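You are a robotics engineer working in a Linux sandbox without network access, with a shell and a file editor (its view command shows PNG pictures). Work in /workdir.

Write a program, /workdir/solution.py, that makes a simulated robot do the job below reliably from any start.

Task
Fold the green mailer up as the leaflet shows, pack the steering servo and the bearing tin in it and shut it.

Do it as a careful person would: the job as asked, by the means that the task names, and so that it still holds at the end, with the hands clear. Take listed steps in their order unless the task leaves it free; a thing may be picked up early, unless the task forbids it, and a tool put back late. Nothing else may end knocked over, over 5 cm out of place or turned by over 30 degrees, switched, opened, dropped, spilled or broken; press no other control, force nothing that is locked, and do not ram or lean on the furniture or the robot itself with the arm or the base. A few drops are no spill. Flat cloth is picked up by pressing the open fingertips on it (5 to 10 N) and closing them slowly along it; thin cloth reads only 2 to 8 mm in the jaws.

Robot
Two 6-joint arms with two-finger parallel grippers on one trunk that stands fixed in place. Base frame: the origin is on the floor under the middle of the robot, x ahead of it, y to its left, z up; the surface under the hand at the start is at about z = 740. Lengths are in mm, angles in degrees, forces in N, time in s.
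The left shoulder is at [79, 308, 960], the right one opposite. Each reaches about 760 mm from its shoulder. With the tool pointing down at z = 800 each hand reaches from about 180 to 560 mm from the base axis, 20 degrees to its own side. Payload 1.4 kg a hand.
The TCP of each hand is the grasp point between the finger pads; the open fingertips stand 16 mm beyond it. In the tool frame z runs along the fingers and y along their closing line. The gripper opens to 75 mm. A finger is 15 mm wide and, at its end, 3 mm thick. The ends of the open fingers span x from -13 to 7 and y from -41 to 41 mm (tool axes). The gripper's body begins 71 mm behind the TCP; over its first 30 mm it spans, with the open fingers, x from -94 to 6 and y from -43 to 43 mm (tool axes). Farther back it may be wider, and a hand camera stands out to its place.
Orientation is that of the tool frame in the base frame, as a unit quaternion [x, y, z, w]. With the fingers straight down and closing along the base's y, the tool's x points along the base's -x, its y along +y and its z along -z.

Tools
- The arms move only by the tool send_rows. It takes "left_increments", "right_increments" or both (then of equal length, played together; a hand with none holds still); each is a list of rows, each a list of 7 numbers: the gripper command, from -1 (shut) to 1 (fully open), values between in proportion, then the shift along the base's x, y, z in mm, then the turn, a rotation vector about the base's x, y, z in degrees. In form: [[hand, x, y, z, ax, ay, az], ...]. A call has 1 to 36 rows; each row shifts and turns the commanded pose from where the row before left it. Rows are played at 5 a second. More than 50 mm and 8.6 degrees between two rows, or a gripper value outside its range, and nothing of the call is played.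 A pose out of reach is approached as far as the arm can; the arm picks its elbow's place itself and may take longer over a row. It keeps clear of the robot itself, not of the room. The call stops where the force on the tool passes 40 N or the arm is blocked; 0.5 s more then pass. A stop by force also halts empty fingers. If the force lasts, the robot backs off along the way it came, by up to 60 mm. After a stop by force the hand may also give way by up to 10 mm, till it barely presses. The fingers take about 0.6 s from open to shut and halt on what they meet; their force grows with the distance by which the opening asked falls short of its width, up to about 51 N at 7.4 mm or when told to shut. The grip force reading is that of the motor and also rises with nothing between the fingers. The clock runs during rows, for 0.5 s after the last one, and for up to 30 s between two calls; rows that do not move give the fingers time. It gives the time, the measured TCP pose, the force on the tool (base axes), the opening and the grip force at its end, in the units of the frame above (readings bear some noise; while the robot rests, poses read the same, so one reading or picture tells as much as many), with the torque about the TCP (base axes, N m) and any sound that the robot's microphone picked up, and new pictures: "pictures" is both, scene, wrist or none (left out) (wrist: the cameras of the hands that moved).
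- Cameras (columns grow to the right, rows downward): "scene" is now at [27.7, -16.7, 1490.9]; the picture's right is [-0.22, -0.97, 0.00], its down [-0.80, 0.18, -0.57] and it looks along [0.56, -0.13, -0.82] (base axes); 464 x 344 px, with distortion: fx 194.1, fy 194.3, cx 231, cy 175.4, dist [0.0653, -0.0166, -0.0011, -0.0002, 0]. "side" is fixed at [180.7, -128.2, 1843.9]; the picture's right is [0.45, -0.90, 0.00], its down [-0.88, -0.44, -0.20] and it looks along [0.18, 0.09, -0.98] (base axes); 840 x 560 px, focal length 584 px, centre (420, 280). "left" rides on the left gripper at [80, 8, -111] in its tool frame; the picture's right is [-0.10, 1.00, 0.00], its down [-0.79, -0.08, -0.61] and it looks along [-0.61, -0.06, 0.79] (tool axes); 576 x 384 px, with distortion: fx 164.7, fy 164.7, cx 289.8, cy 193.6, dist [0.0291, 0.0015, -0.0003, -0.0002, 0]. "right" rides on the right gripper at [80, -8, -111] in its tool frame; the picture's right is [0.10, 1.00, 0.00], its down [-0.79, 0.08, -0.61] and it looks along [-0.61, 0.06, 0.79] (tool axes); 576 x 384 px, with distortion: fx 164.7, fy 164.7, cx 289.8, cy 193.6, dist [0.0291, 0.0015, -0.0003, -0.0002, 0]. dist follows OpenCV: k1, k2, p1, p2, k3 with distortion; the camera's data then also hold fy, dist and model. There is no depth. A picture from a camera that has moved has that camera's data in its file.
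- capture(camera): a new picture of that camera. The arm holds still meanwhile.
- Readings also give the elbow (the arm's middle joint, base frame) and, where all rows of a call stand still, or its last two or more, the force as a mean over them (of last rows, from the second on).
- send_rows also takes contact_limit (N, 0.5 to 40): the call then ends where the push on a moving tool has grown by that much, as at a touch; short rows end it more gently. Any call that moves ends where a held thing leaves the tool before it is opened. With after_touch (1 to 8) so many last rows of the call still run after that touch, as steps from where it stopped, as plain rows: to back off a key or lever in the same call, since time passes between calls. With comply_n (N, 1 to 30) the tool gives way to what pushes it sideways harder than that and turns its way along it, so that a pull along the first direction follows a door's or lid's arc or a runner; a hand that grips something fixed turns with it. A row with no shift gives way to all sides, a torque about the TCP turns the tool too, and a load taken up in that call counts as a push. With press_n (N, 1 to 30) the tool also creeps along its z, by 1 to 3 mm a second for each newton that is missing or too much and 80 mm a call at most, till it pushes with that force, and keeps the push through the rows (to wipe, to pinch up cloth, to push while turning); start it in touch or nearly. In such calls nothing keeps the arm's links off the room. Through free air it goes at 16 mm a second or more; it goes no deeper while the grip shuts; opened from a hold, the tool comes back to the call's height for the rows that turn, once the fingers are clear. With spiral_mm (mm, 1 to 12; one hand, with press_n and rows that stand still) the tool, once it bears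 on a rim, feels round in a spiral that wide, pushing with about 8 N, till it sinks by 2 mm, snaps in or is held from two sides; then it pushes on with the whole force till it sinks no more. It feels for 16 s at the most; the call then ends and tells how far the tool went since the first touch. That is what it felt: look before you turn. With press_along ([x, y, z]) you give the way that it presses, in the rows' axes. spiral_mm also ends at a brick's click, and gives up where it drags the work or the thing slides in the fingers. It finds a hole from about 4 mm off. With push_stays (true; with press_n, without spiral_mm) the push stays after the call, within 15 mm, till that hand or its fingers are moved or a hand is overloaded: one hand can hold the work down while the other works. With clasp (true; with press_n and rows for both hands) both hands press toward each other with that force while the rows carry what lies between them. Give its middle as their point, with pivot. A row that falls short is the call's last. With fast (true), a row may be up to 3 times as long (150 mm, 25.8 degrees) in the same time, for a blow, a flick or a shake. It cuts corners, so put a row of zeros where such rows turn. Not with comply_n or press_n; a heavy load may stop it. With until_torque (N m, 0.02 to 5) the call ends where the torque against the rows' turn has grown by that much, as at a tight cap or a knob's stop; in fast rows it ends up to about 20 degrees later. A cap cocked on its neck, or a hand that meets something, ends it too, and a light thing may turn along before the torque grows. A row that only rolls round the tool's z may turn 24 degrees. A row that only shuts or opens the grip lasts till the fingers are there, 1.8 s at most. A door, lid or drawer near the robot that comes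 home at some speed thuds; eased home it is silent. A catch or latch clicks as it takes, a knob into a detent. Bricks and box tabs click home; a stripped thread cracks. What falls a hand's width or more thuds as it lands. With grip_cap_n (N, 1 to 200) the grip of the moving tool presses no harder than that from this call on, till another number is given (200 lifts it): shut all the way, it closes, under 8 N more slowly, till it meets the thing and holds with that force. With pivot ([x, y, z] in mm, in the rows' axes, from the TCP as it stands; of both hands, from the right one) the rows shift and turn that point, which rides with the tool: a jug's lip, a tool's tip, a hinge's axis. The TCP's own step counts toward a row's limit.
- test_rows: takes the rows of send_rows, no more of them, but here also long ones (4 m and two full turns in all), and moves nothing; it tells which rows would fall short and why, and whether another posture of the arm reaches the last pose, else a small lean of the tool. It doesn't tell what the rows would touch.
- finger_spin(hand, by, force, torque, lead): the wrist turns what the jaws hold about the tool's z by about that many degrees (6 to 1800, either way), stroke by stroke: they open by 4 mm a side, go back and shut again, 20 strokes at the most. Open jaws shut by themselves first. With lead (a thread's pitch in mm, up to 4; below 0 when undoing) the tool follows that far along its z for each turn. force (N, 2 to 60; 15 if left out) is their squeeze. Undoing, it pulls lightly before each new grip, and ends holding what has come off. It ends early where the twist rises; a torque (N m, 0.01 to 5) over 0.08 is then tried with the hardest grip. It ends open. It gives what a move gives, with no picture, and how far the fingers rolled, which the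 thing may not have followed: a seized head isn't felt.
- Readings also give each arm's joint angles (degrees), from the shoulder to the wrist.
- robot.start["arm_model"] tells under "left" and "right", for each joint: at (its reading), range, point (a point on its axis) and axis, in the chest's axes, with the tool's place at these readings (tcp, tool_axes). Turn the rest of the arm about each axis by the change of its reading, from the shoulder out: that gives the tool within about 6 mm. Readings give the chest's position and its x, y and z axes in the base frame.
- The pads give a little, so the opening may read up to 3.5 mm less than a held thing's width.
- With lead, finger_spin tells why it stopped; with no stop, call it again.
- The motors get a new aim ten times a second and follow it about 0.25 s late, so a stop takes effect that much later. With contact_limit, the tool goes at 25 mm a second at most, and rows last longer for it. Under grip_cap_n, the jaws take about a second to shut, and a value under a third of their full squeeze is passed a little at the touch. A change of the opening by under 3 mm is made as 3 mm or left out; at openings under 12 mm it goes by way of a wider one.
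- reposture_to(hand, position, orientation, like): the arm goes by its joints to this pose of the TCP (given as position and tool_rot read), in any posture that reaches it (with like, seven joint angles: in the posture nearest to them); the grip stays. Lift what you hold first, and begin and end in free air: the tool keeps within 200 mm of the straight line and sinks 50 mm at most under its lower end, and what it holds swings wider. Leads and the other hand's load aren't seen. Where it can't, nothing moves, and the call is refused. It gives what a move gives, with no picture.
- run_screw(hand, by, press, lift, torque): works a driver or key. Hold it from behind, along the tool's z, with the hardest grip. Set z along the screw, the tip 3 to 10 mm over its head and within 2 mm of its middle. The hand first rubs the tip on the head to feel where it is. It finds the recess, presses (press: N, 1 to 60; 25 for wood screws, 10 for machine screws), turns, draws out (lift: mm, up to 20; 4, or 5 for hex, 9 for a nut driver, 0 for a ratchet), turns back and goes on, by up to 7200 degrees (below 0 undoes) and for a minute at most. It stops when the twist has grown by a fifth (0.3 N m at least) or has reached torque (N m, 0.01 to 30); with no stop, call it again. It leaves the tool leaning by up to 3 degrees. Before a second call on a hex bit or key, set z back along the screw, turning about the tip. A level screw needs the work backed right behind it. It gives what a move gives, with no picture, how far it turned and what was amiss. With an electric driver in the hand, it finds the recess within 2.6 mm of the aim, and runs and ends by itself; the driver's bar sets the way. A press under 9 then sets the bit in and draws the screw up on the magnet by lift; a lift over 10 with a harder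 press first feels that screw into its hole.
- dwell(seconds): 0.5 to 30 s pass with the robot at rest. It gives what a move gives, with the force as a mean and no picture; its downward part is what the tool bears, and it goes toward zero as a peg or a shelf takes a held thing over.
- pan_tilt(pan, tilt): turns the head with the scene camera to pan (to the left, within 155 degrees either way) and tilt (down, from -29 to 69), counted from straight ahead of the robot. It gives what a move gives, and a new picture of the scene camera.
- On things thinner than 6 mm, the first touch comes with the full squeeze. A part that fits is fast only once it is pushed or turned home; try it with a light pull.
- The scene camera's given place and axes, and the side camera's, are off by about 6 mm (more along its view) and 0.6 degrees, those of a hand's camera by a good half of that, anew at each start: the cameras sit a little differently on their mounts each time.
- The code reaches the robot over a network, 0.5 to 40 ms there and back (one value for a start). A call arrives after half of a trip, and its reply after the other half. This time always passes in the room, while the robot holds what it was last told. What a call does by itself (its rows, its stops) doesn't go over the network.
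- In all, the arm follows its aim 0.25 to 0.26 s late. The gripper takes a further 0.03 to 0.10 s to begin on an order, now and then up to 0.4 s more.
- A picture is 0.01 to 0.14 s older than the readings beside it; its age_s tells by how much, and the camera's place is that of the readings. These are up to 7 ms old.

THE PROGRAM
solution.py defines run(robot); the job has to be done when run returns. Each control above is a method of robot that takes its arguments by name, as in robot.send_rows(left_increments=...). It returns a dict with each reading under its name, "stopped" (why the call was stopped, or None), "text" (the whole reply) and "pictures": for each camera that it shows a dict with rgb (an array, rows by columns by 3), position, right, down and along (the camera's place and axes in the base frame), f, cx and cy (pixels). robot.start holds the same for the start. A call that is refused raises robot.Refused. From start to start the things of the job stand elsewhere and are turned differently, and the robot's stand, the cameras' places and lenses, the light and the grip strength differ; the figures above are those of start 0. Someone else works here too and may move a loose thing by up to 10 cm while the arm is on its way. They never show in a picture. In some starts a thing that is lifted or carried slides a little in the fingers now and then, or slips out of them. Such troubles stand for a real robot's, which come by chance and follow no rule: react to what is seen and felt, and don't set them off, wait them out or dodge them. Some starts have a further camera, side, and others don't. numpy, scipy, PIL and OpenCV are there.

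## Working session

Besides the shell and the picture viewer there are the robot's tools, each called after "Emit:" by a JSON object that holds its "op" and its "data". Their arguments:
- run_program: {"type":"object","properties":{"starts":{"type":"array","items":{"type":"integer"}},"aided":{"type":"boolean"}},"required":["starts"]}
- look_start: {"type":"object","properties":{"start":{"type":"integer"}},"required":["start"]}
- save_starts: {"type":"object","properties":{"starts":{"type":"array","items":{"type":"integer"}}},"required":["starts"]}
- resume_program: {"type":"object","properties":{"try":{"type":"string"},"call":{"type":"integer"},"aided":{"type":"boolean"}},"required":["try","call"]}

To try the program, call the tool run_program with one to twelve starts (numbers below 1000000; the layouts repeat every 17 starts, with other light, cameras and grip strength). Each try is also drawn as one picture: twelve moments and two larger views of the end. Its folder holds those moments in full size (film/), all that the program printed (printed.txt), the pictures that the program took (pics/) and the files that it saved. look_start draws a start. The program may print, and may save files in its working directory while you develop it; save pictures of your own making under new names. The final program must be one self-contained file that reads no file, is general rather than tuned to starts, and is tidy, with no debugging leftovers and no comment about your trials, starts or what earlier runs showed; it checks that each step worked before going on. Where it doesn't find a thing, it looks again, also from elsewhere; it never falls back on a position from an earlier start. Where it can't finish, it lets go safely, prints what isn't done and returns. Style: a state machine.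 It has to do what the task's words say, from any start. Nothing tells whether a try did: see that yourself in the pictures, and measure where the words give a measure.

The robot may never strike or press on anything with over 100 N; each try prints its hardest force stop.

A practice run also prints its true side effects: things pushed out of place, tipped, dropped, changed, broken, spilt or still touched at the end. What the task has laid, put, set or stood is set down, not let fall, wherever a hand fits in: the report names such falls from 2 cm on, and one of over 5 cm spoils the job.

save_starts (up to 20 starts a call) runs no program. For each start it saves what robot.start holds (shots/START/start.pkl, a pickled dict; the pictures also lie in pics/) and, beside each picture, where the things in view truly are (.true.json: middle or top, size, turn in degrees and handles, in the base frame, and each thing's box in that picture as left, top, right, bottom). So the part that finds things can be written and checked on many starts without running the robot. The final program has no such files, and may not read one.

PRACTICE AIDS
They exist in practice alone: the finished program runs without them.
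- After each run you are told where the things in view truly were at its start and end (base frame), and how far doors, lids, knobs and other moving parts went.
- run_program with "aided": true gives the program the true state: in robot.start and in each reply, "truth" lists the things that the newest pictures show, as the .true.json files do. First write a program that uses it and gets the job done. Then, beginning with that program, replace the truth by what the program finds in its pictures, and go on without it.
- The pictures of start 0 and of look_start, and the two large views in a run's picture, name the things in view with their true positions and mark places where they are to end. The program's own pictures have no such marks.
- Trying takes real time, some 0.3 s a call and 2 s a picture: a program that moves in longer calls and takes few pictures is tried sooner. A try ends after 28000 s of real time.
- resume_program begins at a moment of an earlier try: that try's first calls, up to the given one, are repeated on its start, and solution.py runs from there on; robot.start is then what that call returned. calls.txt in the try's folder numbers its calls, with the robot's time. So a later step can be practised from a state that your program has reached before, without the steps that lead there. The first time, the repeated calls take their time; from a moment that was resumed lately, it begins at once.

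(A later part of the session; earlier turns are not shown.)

View /workdir/tmp/v.png

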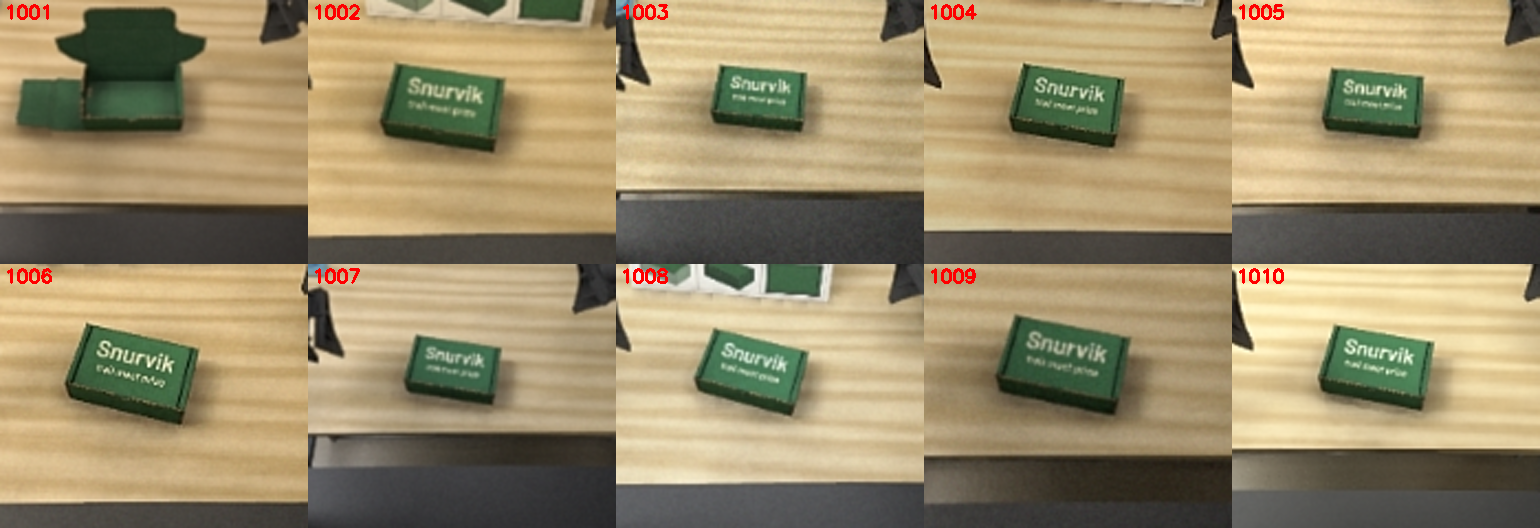

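```bash
cd /workdir; md5sum solution.py; wc -l src/*; ls runs | tail -15; cat runs/083_start1001/printed.txt; echo ------; cat runs/083_start1006/printed.txt
```

```text
8b29d1fc722a32c30b3b910795bb55ce  solution.py
    85 src/a_base.py
   134 src/b_card.py
   129 src/c_arm.py
   339 src/d_sight.py
   249 src/e_rig.py
   201 src/f_bench.py
   143 src/g_flat.py
   243 src/h_fold.py
   222 src/i_lid.py
   131 src/j_pack.py
   146 src/k_job.py
     2 src/z_run.py
  2024 total
078_start59
078_start60
079_start60
080_start60
081_start60
083_start1001
083_start1002
083_start1003
083_start1004
083_start1005
083_start1006
083_start1007
083_start1008
083_start1009
083_start1010
make_side: row 19 (row 19: the arm would meet the other arm; short by 3.0 mm and 1.0 degrees)
shift: something is in the way
shift: something is in the way
shift: something is in the way
shift: something is in the way
shift: something is in the way
shift: something is in the way
shift: something is in the way
shift: something is in the way
Gave up at the step shift. Not done: folding the box, packing the steering servo, packing the bearing tin, shutting the lid.
------
learn: row 9 (row 9: the arm would meet the robot's body; short by 4.0 mm and 2.0 degrees)
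learn: row 9 (row 9: the arm would meet the robot's body; short by 4.0 mm and 3.0 degrees)
recover: row 2 (row 2: the arm would meet the robot's body; short by 34.0 mm and 0.0 degrees)
recover: row 2 (row 2: the arm would meet the robot's body; short by 38.0 mm and 1.0 degrees)
recover: row 2 (row 2: the arm would meet the robot's body; short by 39.0 mm and 1.0 degrees)
recover: row 2 (row 2: the arm would meet the robot's body; short by 34.0 mm and 0.0 degrees)
recover: row 2 (row 2: the arm would meet the robot's body; short by 31.0 mm and 0.0 degrees)
recover: row 2 (row 2: the arm would meet the robot's body; short by 35.0 mm and 1.0 degrees)
recover: row 2 (row 2: the arm would meet the robot's body; short by 30.0 mm and 0.0 degrees)
recover: row 2 (row 2: the arm would meet the robot's body; short by 34.0 mm and 1.0 degrees)
recover: row 2 (row 2: the arm would meet the robot's body; short by 34.0 mm and 1.0 degrees)
recover: row 2 (row 2: the arm would meet the robot's body; short by 23.0 mm and 0.0 degrees)
recover: row 2 (row 2: the arm would meet the robot's body; short by 39.0 mm and 0.0 degrees)
learn: row 9 (row 9: the arm would meet the robot's body; short by 3.0 mm and 2.0 degrees)
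recover: row 2 (row 2: the arm would meet the robot's body; short by 9.0 mm and 0.0 degrees)
recover: row 2 (row 2: the arm would meet the robot's body; short by 43.0 mm and 1.0 degrees)
recover: row 2 (row 2: the arm would meet the robot's body; short by 39.0 mm and 1.0 degrees)
crack_front: stopped in row 10 (left hand): the force on the tool passed its limit at 40 N (the readings are from after the stop); the commanded pose is now the measured one
slide: something is in the way
raise_back: stopped in row 7 (left hand): the force on the tool passed its limit at 40 N (the readings are from after the stop); the commanded pose is now the measured one
pack: the mailer has moved
The mailer is folded, packed and shut.
```

```bash
cd /workdir; cat src/e_rig.py src/f_bench.py
```

```text
# ------------------------------------------------------------------ moving

class Trouble(Exception):
    """A step went wrong; the hands have to get clear and the scene be looked at anew."""


def load(force, lever=(0, 0, 0)):
    """Force and moment about TIP of a force that the hand exerts at lever from TIP."""
    return np.concatenate([force, np.cross(lever, force)])


class Way(NamedTuple):
    """A waypoint of TIP. What is left out stays as it was; push is the force, or load, that the hand is to exert."""
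    tip: object = None
    tool: object = None
    opening: object = None
    push: object = None
    rows: object = None


class Hand(Arm):
    """An arm with what it was last told. Commands lead the aim by the joints' friction and by the push."""

    def __init__(self, hand, start):
        super().__init__(hand, start)
        self.side, self.mark = (1, "L") if hand == "left" else (-1, "R")
        self.usual_lead = np.zeros(6)
        self.opening = start[hand + "_gripper_width"]
        self.restart(start)

    def restart(self, reply):
        """Takes the pose that is read for the one commanded, as the robot does after a stop."""
        self.sent = *self.read_pose(reply), self.opening
        self.heading, self.lead, self.push = np.zeros(6), np.zeros(6), np.zeros(6)
        self.read(reply)
        self.aim = self.motors.copy()

    def read(self, reply):
        tip, tool = self.read_pose(reply)
        self.motors = self.unchain(tip[None], tool[None])[0][0]
        self.width = reply[self.hand + "_gripper_width"]

    @property
    def angles(self):
        """The joints' angles beyond the motors' play and flex."""
        return self.motors - BACKLASH * self.heading - FLEX * self.torques(self.motors[None], self.push[None])[0]

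    def now(self):
        return [part[0] for part in self.pose(self.angles[None])]

    def aimed(self):
        return [part[0] for part in self.pose(self.aim[None])]

    def miss(self):
        """How far the fingertips are from their aim."""
        return self.now()[0] - self.aimed()[0]

    def reaches(self, ways, room=2):
        return self.solve([w.tip for w in ways], [w.tool for w in ways])[1].min() > room

    def eased(self, tip, tool, opening=None):
        """A waypoint in free air, moved off the stand and the wall, and turned as far as the arm needs to reach it."""
        camera, wrist = tip + tool @ CAMERA, tip + tool @ WRIST
        tip = tip + max(0, STAND + 55 - camera[0]) * (camera[2] < 970) * EX
        tip = tip - max(0, max(self.side * camera[1], self.side * wrist[1]) + 40 - SIDE) * self.side * EY
        reach = (tip - self.points[0]) * vec(1, 1, 0)
        to_easiest = to_rotvec(frame(unit(reach) * norm(reach / 620) ** 2 - EZ, -reach) @ tool.T)
        tools = [turn(np.cross(reach, EZ), angle) @ tool for angle in range(0, 25, 4)]
        tools += [from_rotvec(share * to_easiest) @ tool for share in np.linspace(0.1, 1, 10)]
        room = self.solve([tip] * len(tools), tools)[1]
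        return Way(tip, tools[np.minimum(room, 7).argmax()], opening)

    def trace(self, ways, pace, swing):
        """Joint angles, opening and push for each row of a way through these waypoints.

        Where a joint would come to its end, the fingers lean a little away from the shoulder."""
        (tip, tool), opening, push, steps = self.aimed(), self.opening, self.push, []
        for way in ways:
            shift = np.zeros(3) if way.tip is None else way.tip - tip
            twist = np.zeros(3) if way.tool is None else to_rotvec(way.tool @ tool.T)
            widen = 0 if way.opening is None else way.opening - opening
            press = np.zeros(6) if way.push is None else np.pad(way.push, (0, 6 - len(way.push))) - push
            needed = max(norm(shift) / pace, norm(twist) / swing, abs(widen) / 25, norm(press[:3]) / 5)
            rows = way.rows or int(needed) + 1
            for share in np.arange(1, rows + 1) / rows:
                steps.append((tip + share * shift, from_rotvec(share * twist) @ tool,
                              opening + share * widen, push + share * press))
            tip, tool, opening, push = steps[-1]
        tips, tools, openings, pushes = map(np.array, zip(*steps))
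        q, room = self.solve(tips, tools)
        for _ in range(6):
            tight = room < 1
            if tight.any():
                tools[tight] = [turn(np.cross(tip - self.points[0], EZ), 2) for tip in tips[tight]] @ tools[tight]
                q[tight], room[tight] = self.solve(tips[tight], tools[tight])
        if room.min() < 0:
            raise Trouble(f"the {self.hand} hand can't reach {tips[room.argmin()].round()}")
        return q, openings, pushes

    def command(self, q, openings, pushes):
        """The poses to command for the joints to go along q."""
        leads = []
        for target in q:
            travel = target - self.aim
            self.heading = np.clip(self.heading + travel / 0.2, -1, 1)
            self.lead = self.usual_lead + (self.lead - self.usual_lead) * np.exp(-abs(travel) / 3)
            self.aim = target
            leads.append(self.lead + (DEADBAND + BACKLASH) * self.heading)
        commanded = q + leads + (SOFTNESS + FLEX) * self.torques(q, pushes)
        commanded = np.clip(commanded, self.limits[:, 0] + 0.7, self.limits[:, 1] - 0.7)
        self.opening, self.push = openings[-1], pushes[-1]
        return list(zip(*self.chain(commanded)[:2], openings))

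    def rows(self, poses):
        """Rows for send_rows that lead through these commanded poses."""
        rows = []
        for tip, tool, opening in poses:
            shift = tip - self.sent[0] - (tool - self.sent[1]) @ TIP
            rows.append([np.clip(opening / 37.5 - 1, -1, 1), *shift, *to_rotvec(tool @ self.sent[1].T)])
            self.sent = tip, tool, opening
        return rows

    def mend(self):
        """Changes the leads so that each joint makes up what it lacks of its aim."""
        lack = self.aim - self.angles
        lacking = abs(lack) > JITTER
        self.usual_lead += 0.15 * lack * (abs(self.heading) > 0.9)
        self.lead += lack * np.where(np.sign(lack) * self.heading > 0.9, 1, 0.7) * lacking
        self.heading = np.where(lacking, np.sign(lack), self.heading)


class Rig:
    """Both hands, the cameras and the microphone."""

    def __init__(self, robot):
        self.robot = robot
        self.hands = [Hand(name, robot.start) for name in HANDS]
        self.scene_camera, self.heard = None, ""

    def take(self, reply):
        """Notes a reply's readings and sounds. A stop or a pose out of reach is trouble."""
        self.heard += str(reply.get("heard", ""))
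        for hand in self.hands:
            hand.read(reply)
        short = [value for key, value in reply.items() if "out of reach" in key]
        if reply["stopped"] or short:
            for hand in self.hands:
                hand.restart(reply)
            raise Trouble(reply["stopped"] or short[0])

    def move(self, paths, pace=30, swing=7, **options):
        """Takes each hand of paths through its waypoints, at so many millimetres and degrees a row."""
        traces = {hand: hand.trace(ways, pace, swing) for hand, ways in paths.items()}
        count = max(len(q) for q, _, _ in traces.values())
        self.play({hand: hand.command(*[np.concatenate([part, part[[-1] * (count - len(part))]]) for part in trace])
                   for hand, trace in traces.items()}, **options)

    def play(self, plans, **options):
        """Sends commanded poses. Card that gives way in the jaws stops a call as a lost load does; it then goes on."""
        rows = np.array([hand.rows(poses) for hand, poses in plans.items()])
        splits = np.maximum(norm(rows[..., 1:4], axis=2) / 49, norm(rows[..., 4:], axis=2) / 8.4).max(0).astype(int) + 1
        rows[..., 1:] /= splits[:, None]
        rows, sources = np.repeat(rows, splits, 1), np.repeat(np.arange(len(splits)), splits)
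        for first in range(0, len(sources), 36):
            parts = {hand.hand + "_increments": part[first:first + 36].tolist() for hand, part in zip(plans, rows)}
            reply = self.robot.send_rows(**parts, **options)
            if "left the tool" in (reply["stopped"] or ""):
                row = re.search(r"row (\d+)", reply["stopped"])
                played = sources[min(first + int(row[1]) - 1, len(sources) - 1)] if row else -1
                return self.resume(reply, {hand: poses[played:] for hand, poses in plans.items()}, options)
            self.take(reply)

    def resume(self, reply, plans, options):
        """Plays the rest of a call that was cut short; a hand at rest first takes up its push again."""
        resting = {hand: [hand.sent] * 2 for hand in self.hands if hand not in plans}
        self.take({**reply, "stopped": None})
        for hand in self.hands:
            hand.sent = *hand.read_pose(reply), hand.opening
        if resting:
            self.play(resting)
        self.play(plans, **options)

    def settle(self, hands, within=1.5):
        """Brings hands that are in free air right onto their aims."""
        self.move({hand: [Way(rows=1)] for hand in hands})
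        for _ in range(4):
            misses = {hand: norm(hand.miss()) for hand in hands}
            off = [hand for hand in hands if misses[hand] > within]
            if max(misses.values()) > 15:
                raise Trouble("something is in the way")
            if not off:
                return
            for hand in off:
                hand.mend()
            self.move({hand: [Way(rows=2)] for hand in off})

    def wait(self, seconds):
        self.take(self.robot.dwell(seconds=seconds))

    def look(self, hand):
        """A view of a hand's camera, placed by the calibrated arm."""
        view = View(self.robot.capture(camera=hand.hand)["pictures"][hand.hand])
        view.position, view.axes = [part[0] for part in hand.camera(hand.angles[None])]
        return view

    def survey(self):
        """A view of the scene camera, placed as calibrated once it is."""
        view = View(self.robot.capture(camera="scene")["pictures"]["scene"])
        if self.scene_camera:
            view.position, view.axes, decoys = self.scene_camera
            view.ignore(decoys)
        return view

    def aim_head(self, pan, tilt):
        self.scene_camera = None
        self.take(self.robot.pan_tilt(pan=pan, tilt=tilt))


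def calibrate(hands, sightings, mailer):
    """Fits the arms' errors and the blank's place to sightings: hand, joint angles, view and covariance.

    Each sighting's camera was fitted to the blank as it lies in mailer. Gives the blank and the typical miss."""
    size = len(ERRORS_EXPECTED)
    slack = np.diag(vec(0.5, 0.5, 0.5, 0.1, 0.1, 0.1) ** 2)
    groups = []
    for hand in hands:
        own = [s for s in sightings if s[0] is hand]
        if own:
            groups.append((hand, np.array([s[1] for s in own]), mailer.to_own([s[2].position for s in own]),
                           mailer.axes.T @ np.array([s[2].axes for s in own]),
                           np.array([np.linalg.inv(np.linalg.cholesky(s[3] + slack)) for s in own])))

    def moved(x):
        return Mailer(mailer.origin + x[-4:-1] * vec(10, 10, 1), mailer.yaw + 1.5 * x[-1])

    def misses(x):
        blank, parts = moved(x), []
        for i, (hand, q, positions, axes, whiten) in enumerate(groups):
            hand.errors = ERRORS_EXPECTED + ERRORS_SPREAD * x[i * size:(i + 1) * size]
            position, rot = hand.camera(q)
            twist = to_rotvec(blank.axes @ axes @ rot.transpose(0, 2, 1))
            miss = np.hstack([blank.to_world(positions) - position, twist])
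            parts.append((whiten @ miss[..., None]).ravel())
        return np.concatenate(parts + [x])

    x = least_squares(misses, np.zeros(len(groups) * size + 4), method="lm", xtol=1e-4).x
    return moved(x), np.sqrt(np.mean(misses(x)[:-len(x)] ** 2))


# ------------------------------------------------------------------ what all steps share

RELAXED = np.zeros(3)
FULL_GRIP = 200
LEAFLET_SLOPE = 0.2  # it stands at the back of the table and leans away
DETOURS = [vec(x, 0, z) for x, z in ((0, 0), (0, 35), (-35, 0), (-35, 35), (0, 70),
                                     (-70, 0), (-70, 50), (0, 110), (35, 35))]


def stand_off(tool, normal):
    """How far the shut fingertips reach from TIP along a normal."""
    return 6 * abs(tool[:, 0] @ normal) + 3 * abs(tool[:, 1] @ normal)


def pad_reach(tool, across, normal):
    """How far one open finger, whose back looks across, reaches from the end of its pad along a normal."""
    return 6 * abs(tool[:, 0] @ normal) + max(0, -3 * across @ normal)


def toward(axis, way):
    """The axis or its opposite, whichever points along the way."""
    return axis if axis @ way > 0 else -axis


class Bench:
    """The rig, what is known of the table and the things on it, and the moves that all steps are made of."""

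    def __init__(self, robot):
        self.rig = Rig(robot)
        self.left, self.right = self.hands = self.rig.hands
        self.mailer, self.table, self.things = None, None, things_to_pack()
        self.locked = set()  # the hands whose side walls have clicked home
        self.last_seen = dict.fromkeys(CREASES, 0)  # the creases' angles in the latest pictures
        self.upset = False  # whether trouble may have changed any crease since
        self.held = None  # a hand, the thing in it and where it was taken
        self.packed = {}  # the things seen in the box, and where they lie along it

    def other(self, hand):
        return self.right if hand is self.left else self.left

    def lid_side(self):
        """The hand that the lid points to while the mailer lies sideways."""
        return self.left if self.mailer.axes[1, 1] > 0 else self.right

    def outward(self, hand):
        """The way from the box to a hand's side, while the lid is at the back."""
        return -hand.side * self.mailer.axes[:, 0]

    def lean(self, hand, inward, ahead, bearing):
        """A posture that is square to the mailer."""
        return turn(EZ, (self.mailer.yaw + 45) % 90 - 45) @ posture(hand.side, inward, ahead, bearing)

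    def go(self, hand, *ways, **options):
        self.rig.move({hand: ways}, **options)

    def clearance(self, hand, ways):
        """How near the hand comes, along these waypoints, to the card, the robot and what stands at the back."""
        try:
            middles, radii = hand.balls(*hand.trace(ways, 20, 7)[:2])
        except Trouble:
            return -np.inf
        other, (x, y, z) = self.other(hand), middles.T
        their_middles, their_radii = other.balls(other.aim[None], vec(other.opening))
        gaps = [(norm(middles[:, None] - their_middles, axis=2) - their_radii).min(1) - 15, z - TABLE + 15,
                np.hypot(np.maximum(x - STAND, 0), np.maximum(abs(z - 882) - 13, 0))]
        if self.mailer:
            gaps.append(cKDTree(self.mailer.cloud()).query(middles)[0])
            gaps.append(np.maximum(self.table.far + LEAFLET_SLOPE * (z - TABLE) - x, abs(y) - 260))
        return (np.min(gaps, 0) - radii).min()

    def route(self, hand, before, first, last, after):
        """Waypoints from first to last, straight or by the least detour that keeps clear, between other waypoints."""
        best = (-np.inf, [*before, first, last, *after])
        for rank, detour in enumerate(DETOURS):
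            middle = [hand.eased(way.tip + detour, way.tool, way.opening) for way in (first, last)] if rank else []
            ways = [*before, first, *middle, last, *after]
            score = min(self.clearance(hand, ways), 25) - rank
            if score > best[0]:
                best = score, ways
            if best[0] >= 24 - rank:
                break
        return best[1]

    def withdraw(self, goals):
        """Draws each hand back along its fingers, then out to its side, then to its goal."""
        paths = {}
        for hand, goal in goals.items():
            tip, tool = hand.aimed()
            clear = tip - tool[:, 2] * np.clip((TABLE + 80 - tip[2]) / max(-tool[2, 2], 0.1), 0, 130)
            aside = vec(min(clear[0], 400), goal.tip[1], max(clear[2], goal.tip[2] - 30))
            first, last = hand.eased(clear, tool), hand.eased(aside, tool)
            paths[hand] = self.route(hand, [Way(push=RELAXED)], first, last, [goal, Way(rows=2)])
        self.rig.move(paths, pace=40, grip_cap_n=FULL_GRIP)

    def park(self, *hands):
        """Takes hands out of the scene camera's view of the table."""
        self.withdraw({hand: Way(vec(240, 440 * hand.side, TABLE + 210), posture(hand.side, 0, 0, 0))
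                       for hand in hands})

    def stand_by(self, *hands):
        """Takes hands to where their cameras see all of the mailer, and no wall edge-on for both."""
        m, goals = self.mailer, {}
        for hand in hands:
            out = 230 + 70 * max(0, hand.side * m.axes[1, 1]) + max(0, hand.side * m.origin[1])
            ahead, lean = (80, (35, 12, 42)) if hand is self.right and m.axes[0, 1] > 0.7 else (-20, (25, 15, 0))
            spot = vec(np.clip(m.origin[0], 355, 420) + ahead, hand.side * out, TABLE + 130)
            goals[hand] = hand.eased(spot, posture(hand.side, *lean))
        self.withdraw(goals)

    def observe(self, *hands):
        """Finds the mailer's place and creases anew. Gives the scene camera's view."""
        self.stand_by(*hands)
        m, views = self.mailer, [self.rig.survey()] + [self.rig.look(hand) for hand in hands]
        fixed = [name + hand.mark for hand in self.locked for name in LOCKED] + ["front", "back"] * bool(self.locked)
        changed = {name: angle for name, angle in self.last_seen.items() if abs(angle - m.angles[name]) > 3}
        doubtful = [name for name in CREASES if name not in fixed and (self.upset or name in changed)]
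        as_before = m.copy(**{name: changed[name] for name in doubtful if name in changed})
        found = recognise([m, as_before] if changed else [m], views, doubtful, fixed)
        if share_seen(found, views) < 0.93 and found.angles["front"] > 45 and not self.locked:
            rocked = [Mailer(m.origin, m.yaw, {**m.angles, "back": back}, not m.tipped) for back in (15, 30)]
            found = recognise(rocked, views, ["back"], fixed)
        if share_seen(found, views) < 0.93:
            raise Trouble("the mailer doesn't look as expected")
        self.mailer, self.last_seen, self.upset = found, dict(found.angles), False
        return views[0]

    def confirm(self, hand):
        """Checks with a hand's camera that the mailer still lies where it was seen."""
        views = [self.rig.look(hand)]
        found = search_place(self.mailer, views)
        better = agreement(found, views) > 1.07 * agreement(self.mailer, views) + 500
        if better and norm(found.origin - self.mailer.origin) + 2 * abs(found.yaw - self.mailer.yaw) > 10:
            raise Trouble("the mailer has moved")

    def approach(self, hand, tip, tool, opening):
        """Turns the hand where it stands, then brings it in."""
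        first, last = hand.eased(hand.aimed()[0], tool, opening), hand.eased(tip, tool)
        self.go(hand, *self.route(hand, [], first, last, [Way(rows=2)]), pace=40)

    def descend(self, hand, tip, tool, run_up):
        """Comes down from above and along the fingers to a place just short of a touch."""
        self.go(hand, Way(tip - run_up * tool[:, 2], tool), Way(tip, rows=4), Way(rows=1))
        self.rig.settle([hand])

    def press(self, hand, spot, tool, force, check=True):
        """Holds the card down at a spot with shut fingers."""
        self.approach(hand, spot + 85 * EZ, tool, 0)
        if check:
            self.confirm(hand)
        self.go(hand, Way(spot + 8 * EZ, tool, rows=5), Way(rows=1))
        self.rig.settle([hand], 2.5)
        self.go(hand, Way(spot, rows=2), Way(push=-force * EZ), Way(rows=1))

    def lift_off(self, hand, height):
        """Ends a press and draws the hand back along its fingers."""
        tip, tool = hand.aimed()
        back = [tip + 5 * EZ + tool[:, 2] * rise / tool[2, 2] for rise in (3, height - 5)]
        self.go(hand, Way(push=RELAXED, rows=4), Way(back[0], rows=2), hand.eased(back[1], tool))

    def grip_front(self, hand, x, depth, tool, opening=40, upright=False, cap=FULL_GRIP, check=True):
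        """Takes the front wall by its faces, and sets it upright if asked. Gives the place of the grip."""
        m = self.mailer
        spot = m.point("front", x, depth - 113, CARD / 2)
        above = spot - (depth + 14) * tool[:, 2]
        self.approach(hand, vec(*(above - 25 * tool[:, 2])[:2], TABLE + 100), tool, opening)
        if check:
            self.confirm(hand)
        self.descend(hand, above, tool, 25)
        if upright:
            m.angles["front"] = 88
        held = m.point("front", x, depth - 113, CARD / 2)
        self.go(hand, Way(spot, rows=4), Way(held, opening=0, rows=3), Way(rows=3), grip_cap_n=cap)
        if not 1 < hand.width < 9:
            raise Trouble("the front wall isn't in the jaws")
        return held

    def release_front(self, hand):
        tip, tool = hand.aimed()
        self.go(hand, Way(push=RELAXED, rows=2), Way(opening=26, rows=3), Way(tip - 40 * tool[:, 2]),
                grip_cap_n=FULL_GRIP)

    def behind(self, crease, angle, panel, x, y, tool, effort=1, gap=0):
        """A waypoint with the shut fingers on a panel's outer face, pushing a crease to that angle."""
        m = self.mailer.copy(**{crease: angle})
        spot, normal, (pivot, axis) = m.point(panel, x, y), m.normal(panel), m.crease(crease)
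        tip = spot - normal * (stand_off(tool, normal) + gap)
        tip[2] = max(tip[2], TABLE + 1 + stand_off(tool, EZ))
        moment = CREASE_LENGTHS[crease.rstrip("RL")] * 1.3 * np.radians(0.45 * angle + 4)
        return Way(tip, tool, push=effort * normal * moment / (np.cross(spot - pivot, normal) @ axis), rows=1)

    def tipping(self, crease, tip, tool, follow):
        """Waypoints, by angle and force, that tip the box about a crease whose panel is held down."""
        pivot, axis = self.mailer.crease(crease)

        def way(angle, force):
            lever = turn(-axis, angle) @ (tip - pivot)
            push = force * unit(np.cross(-axis, lever))
            return Way(pivot + lever, turn(-axis, follow * angle) @ tool, push=push, rows=1)
        return way
```

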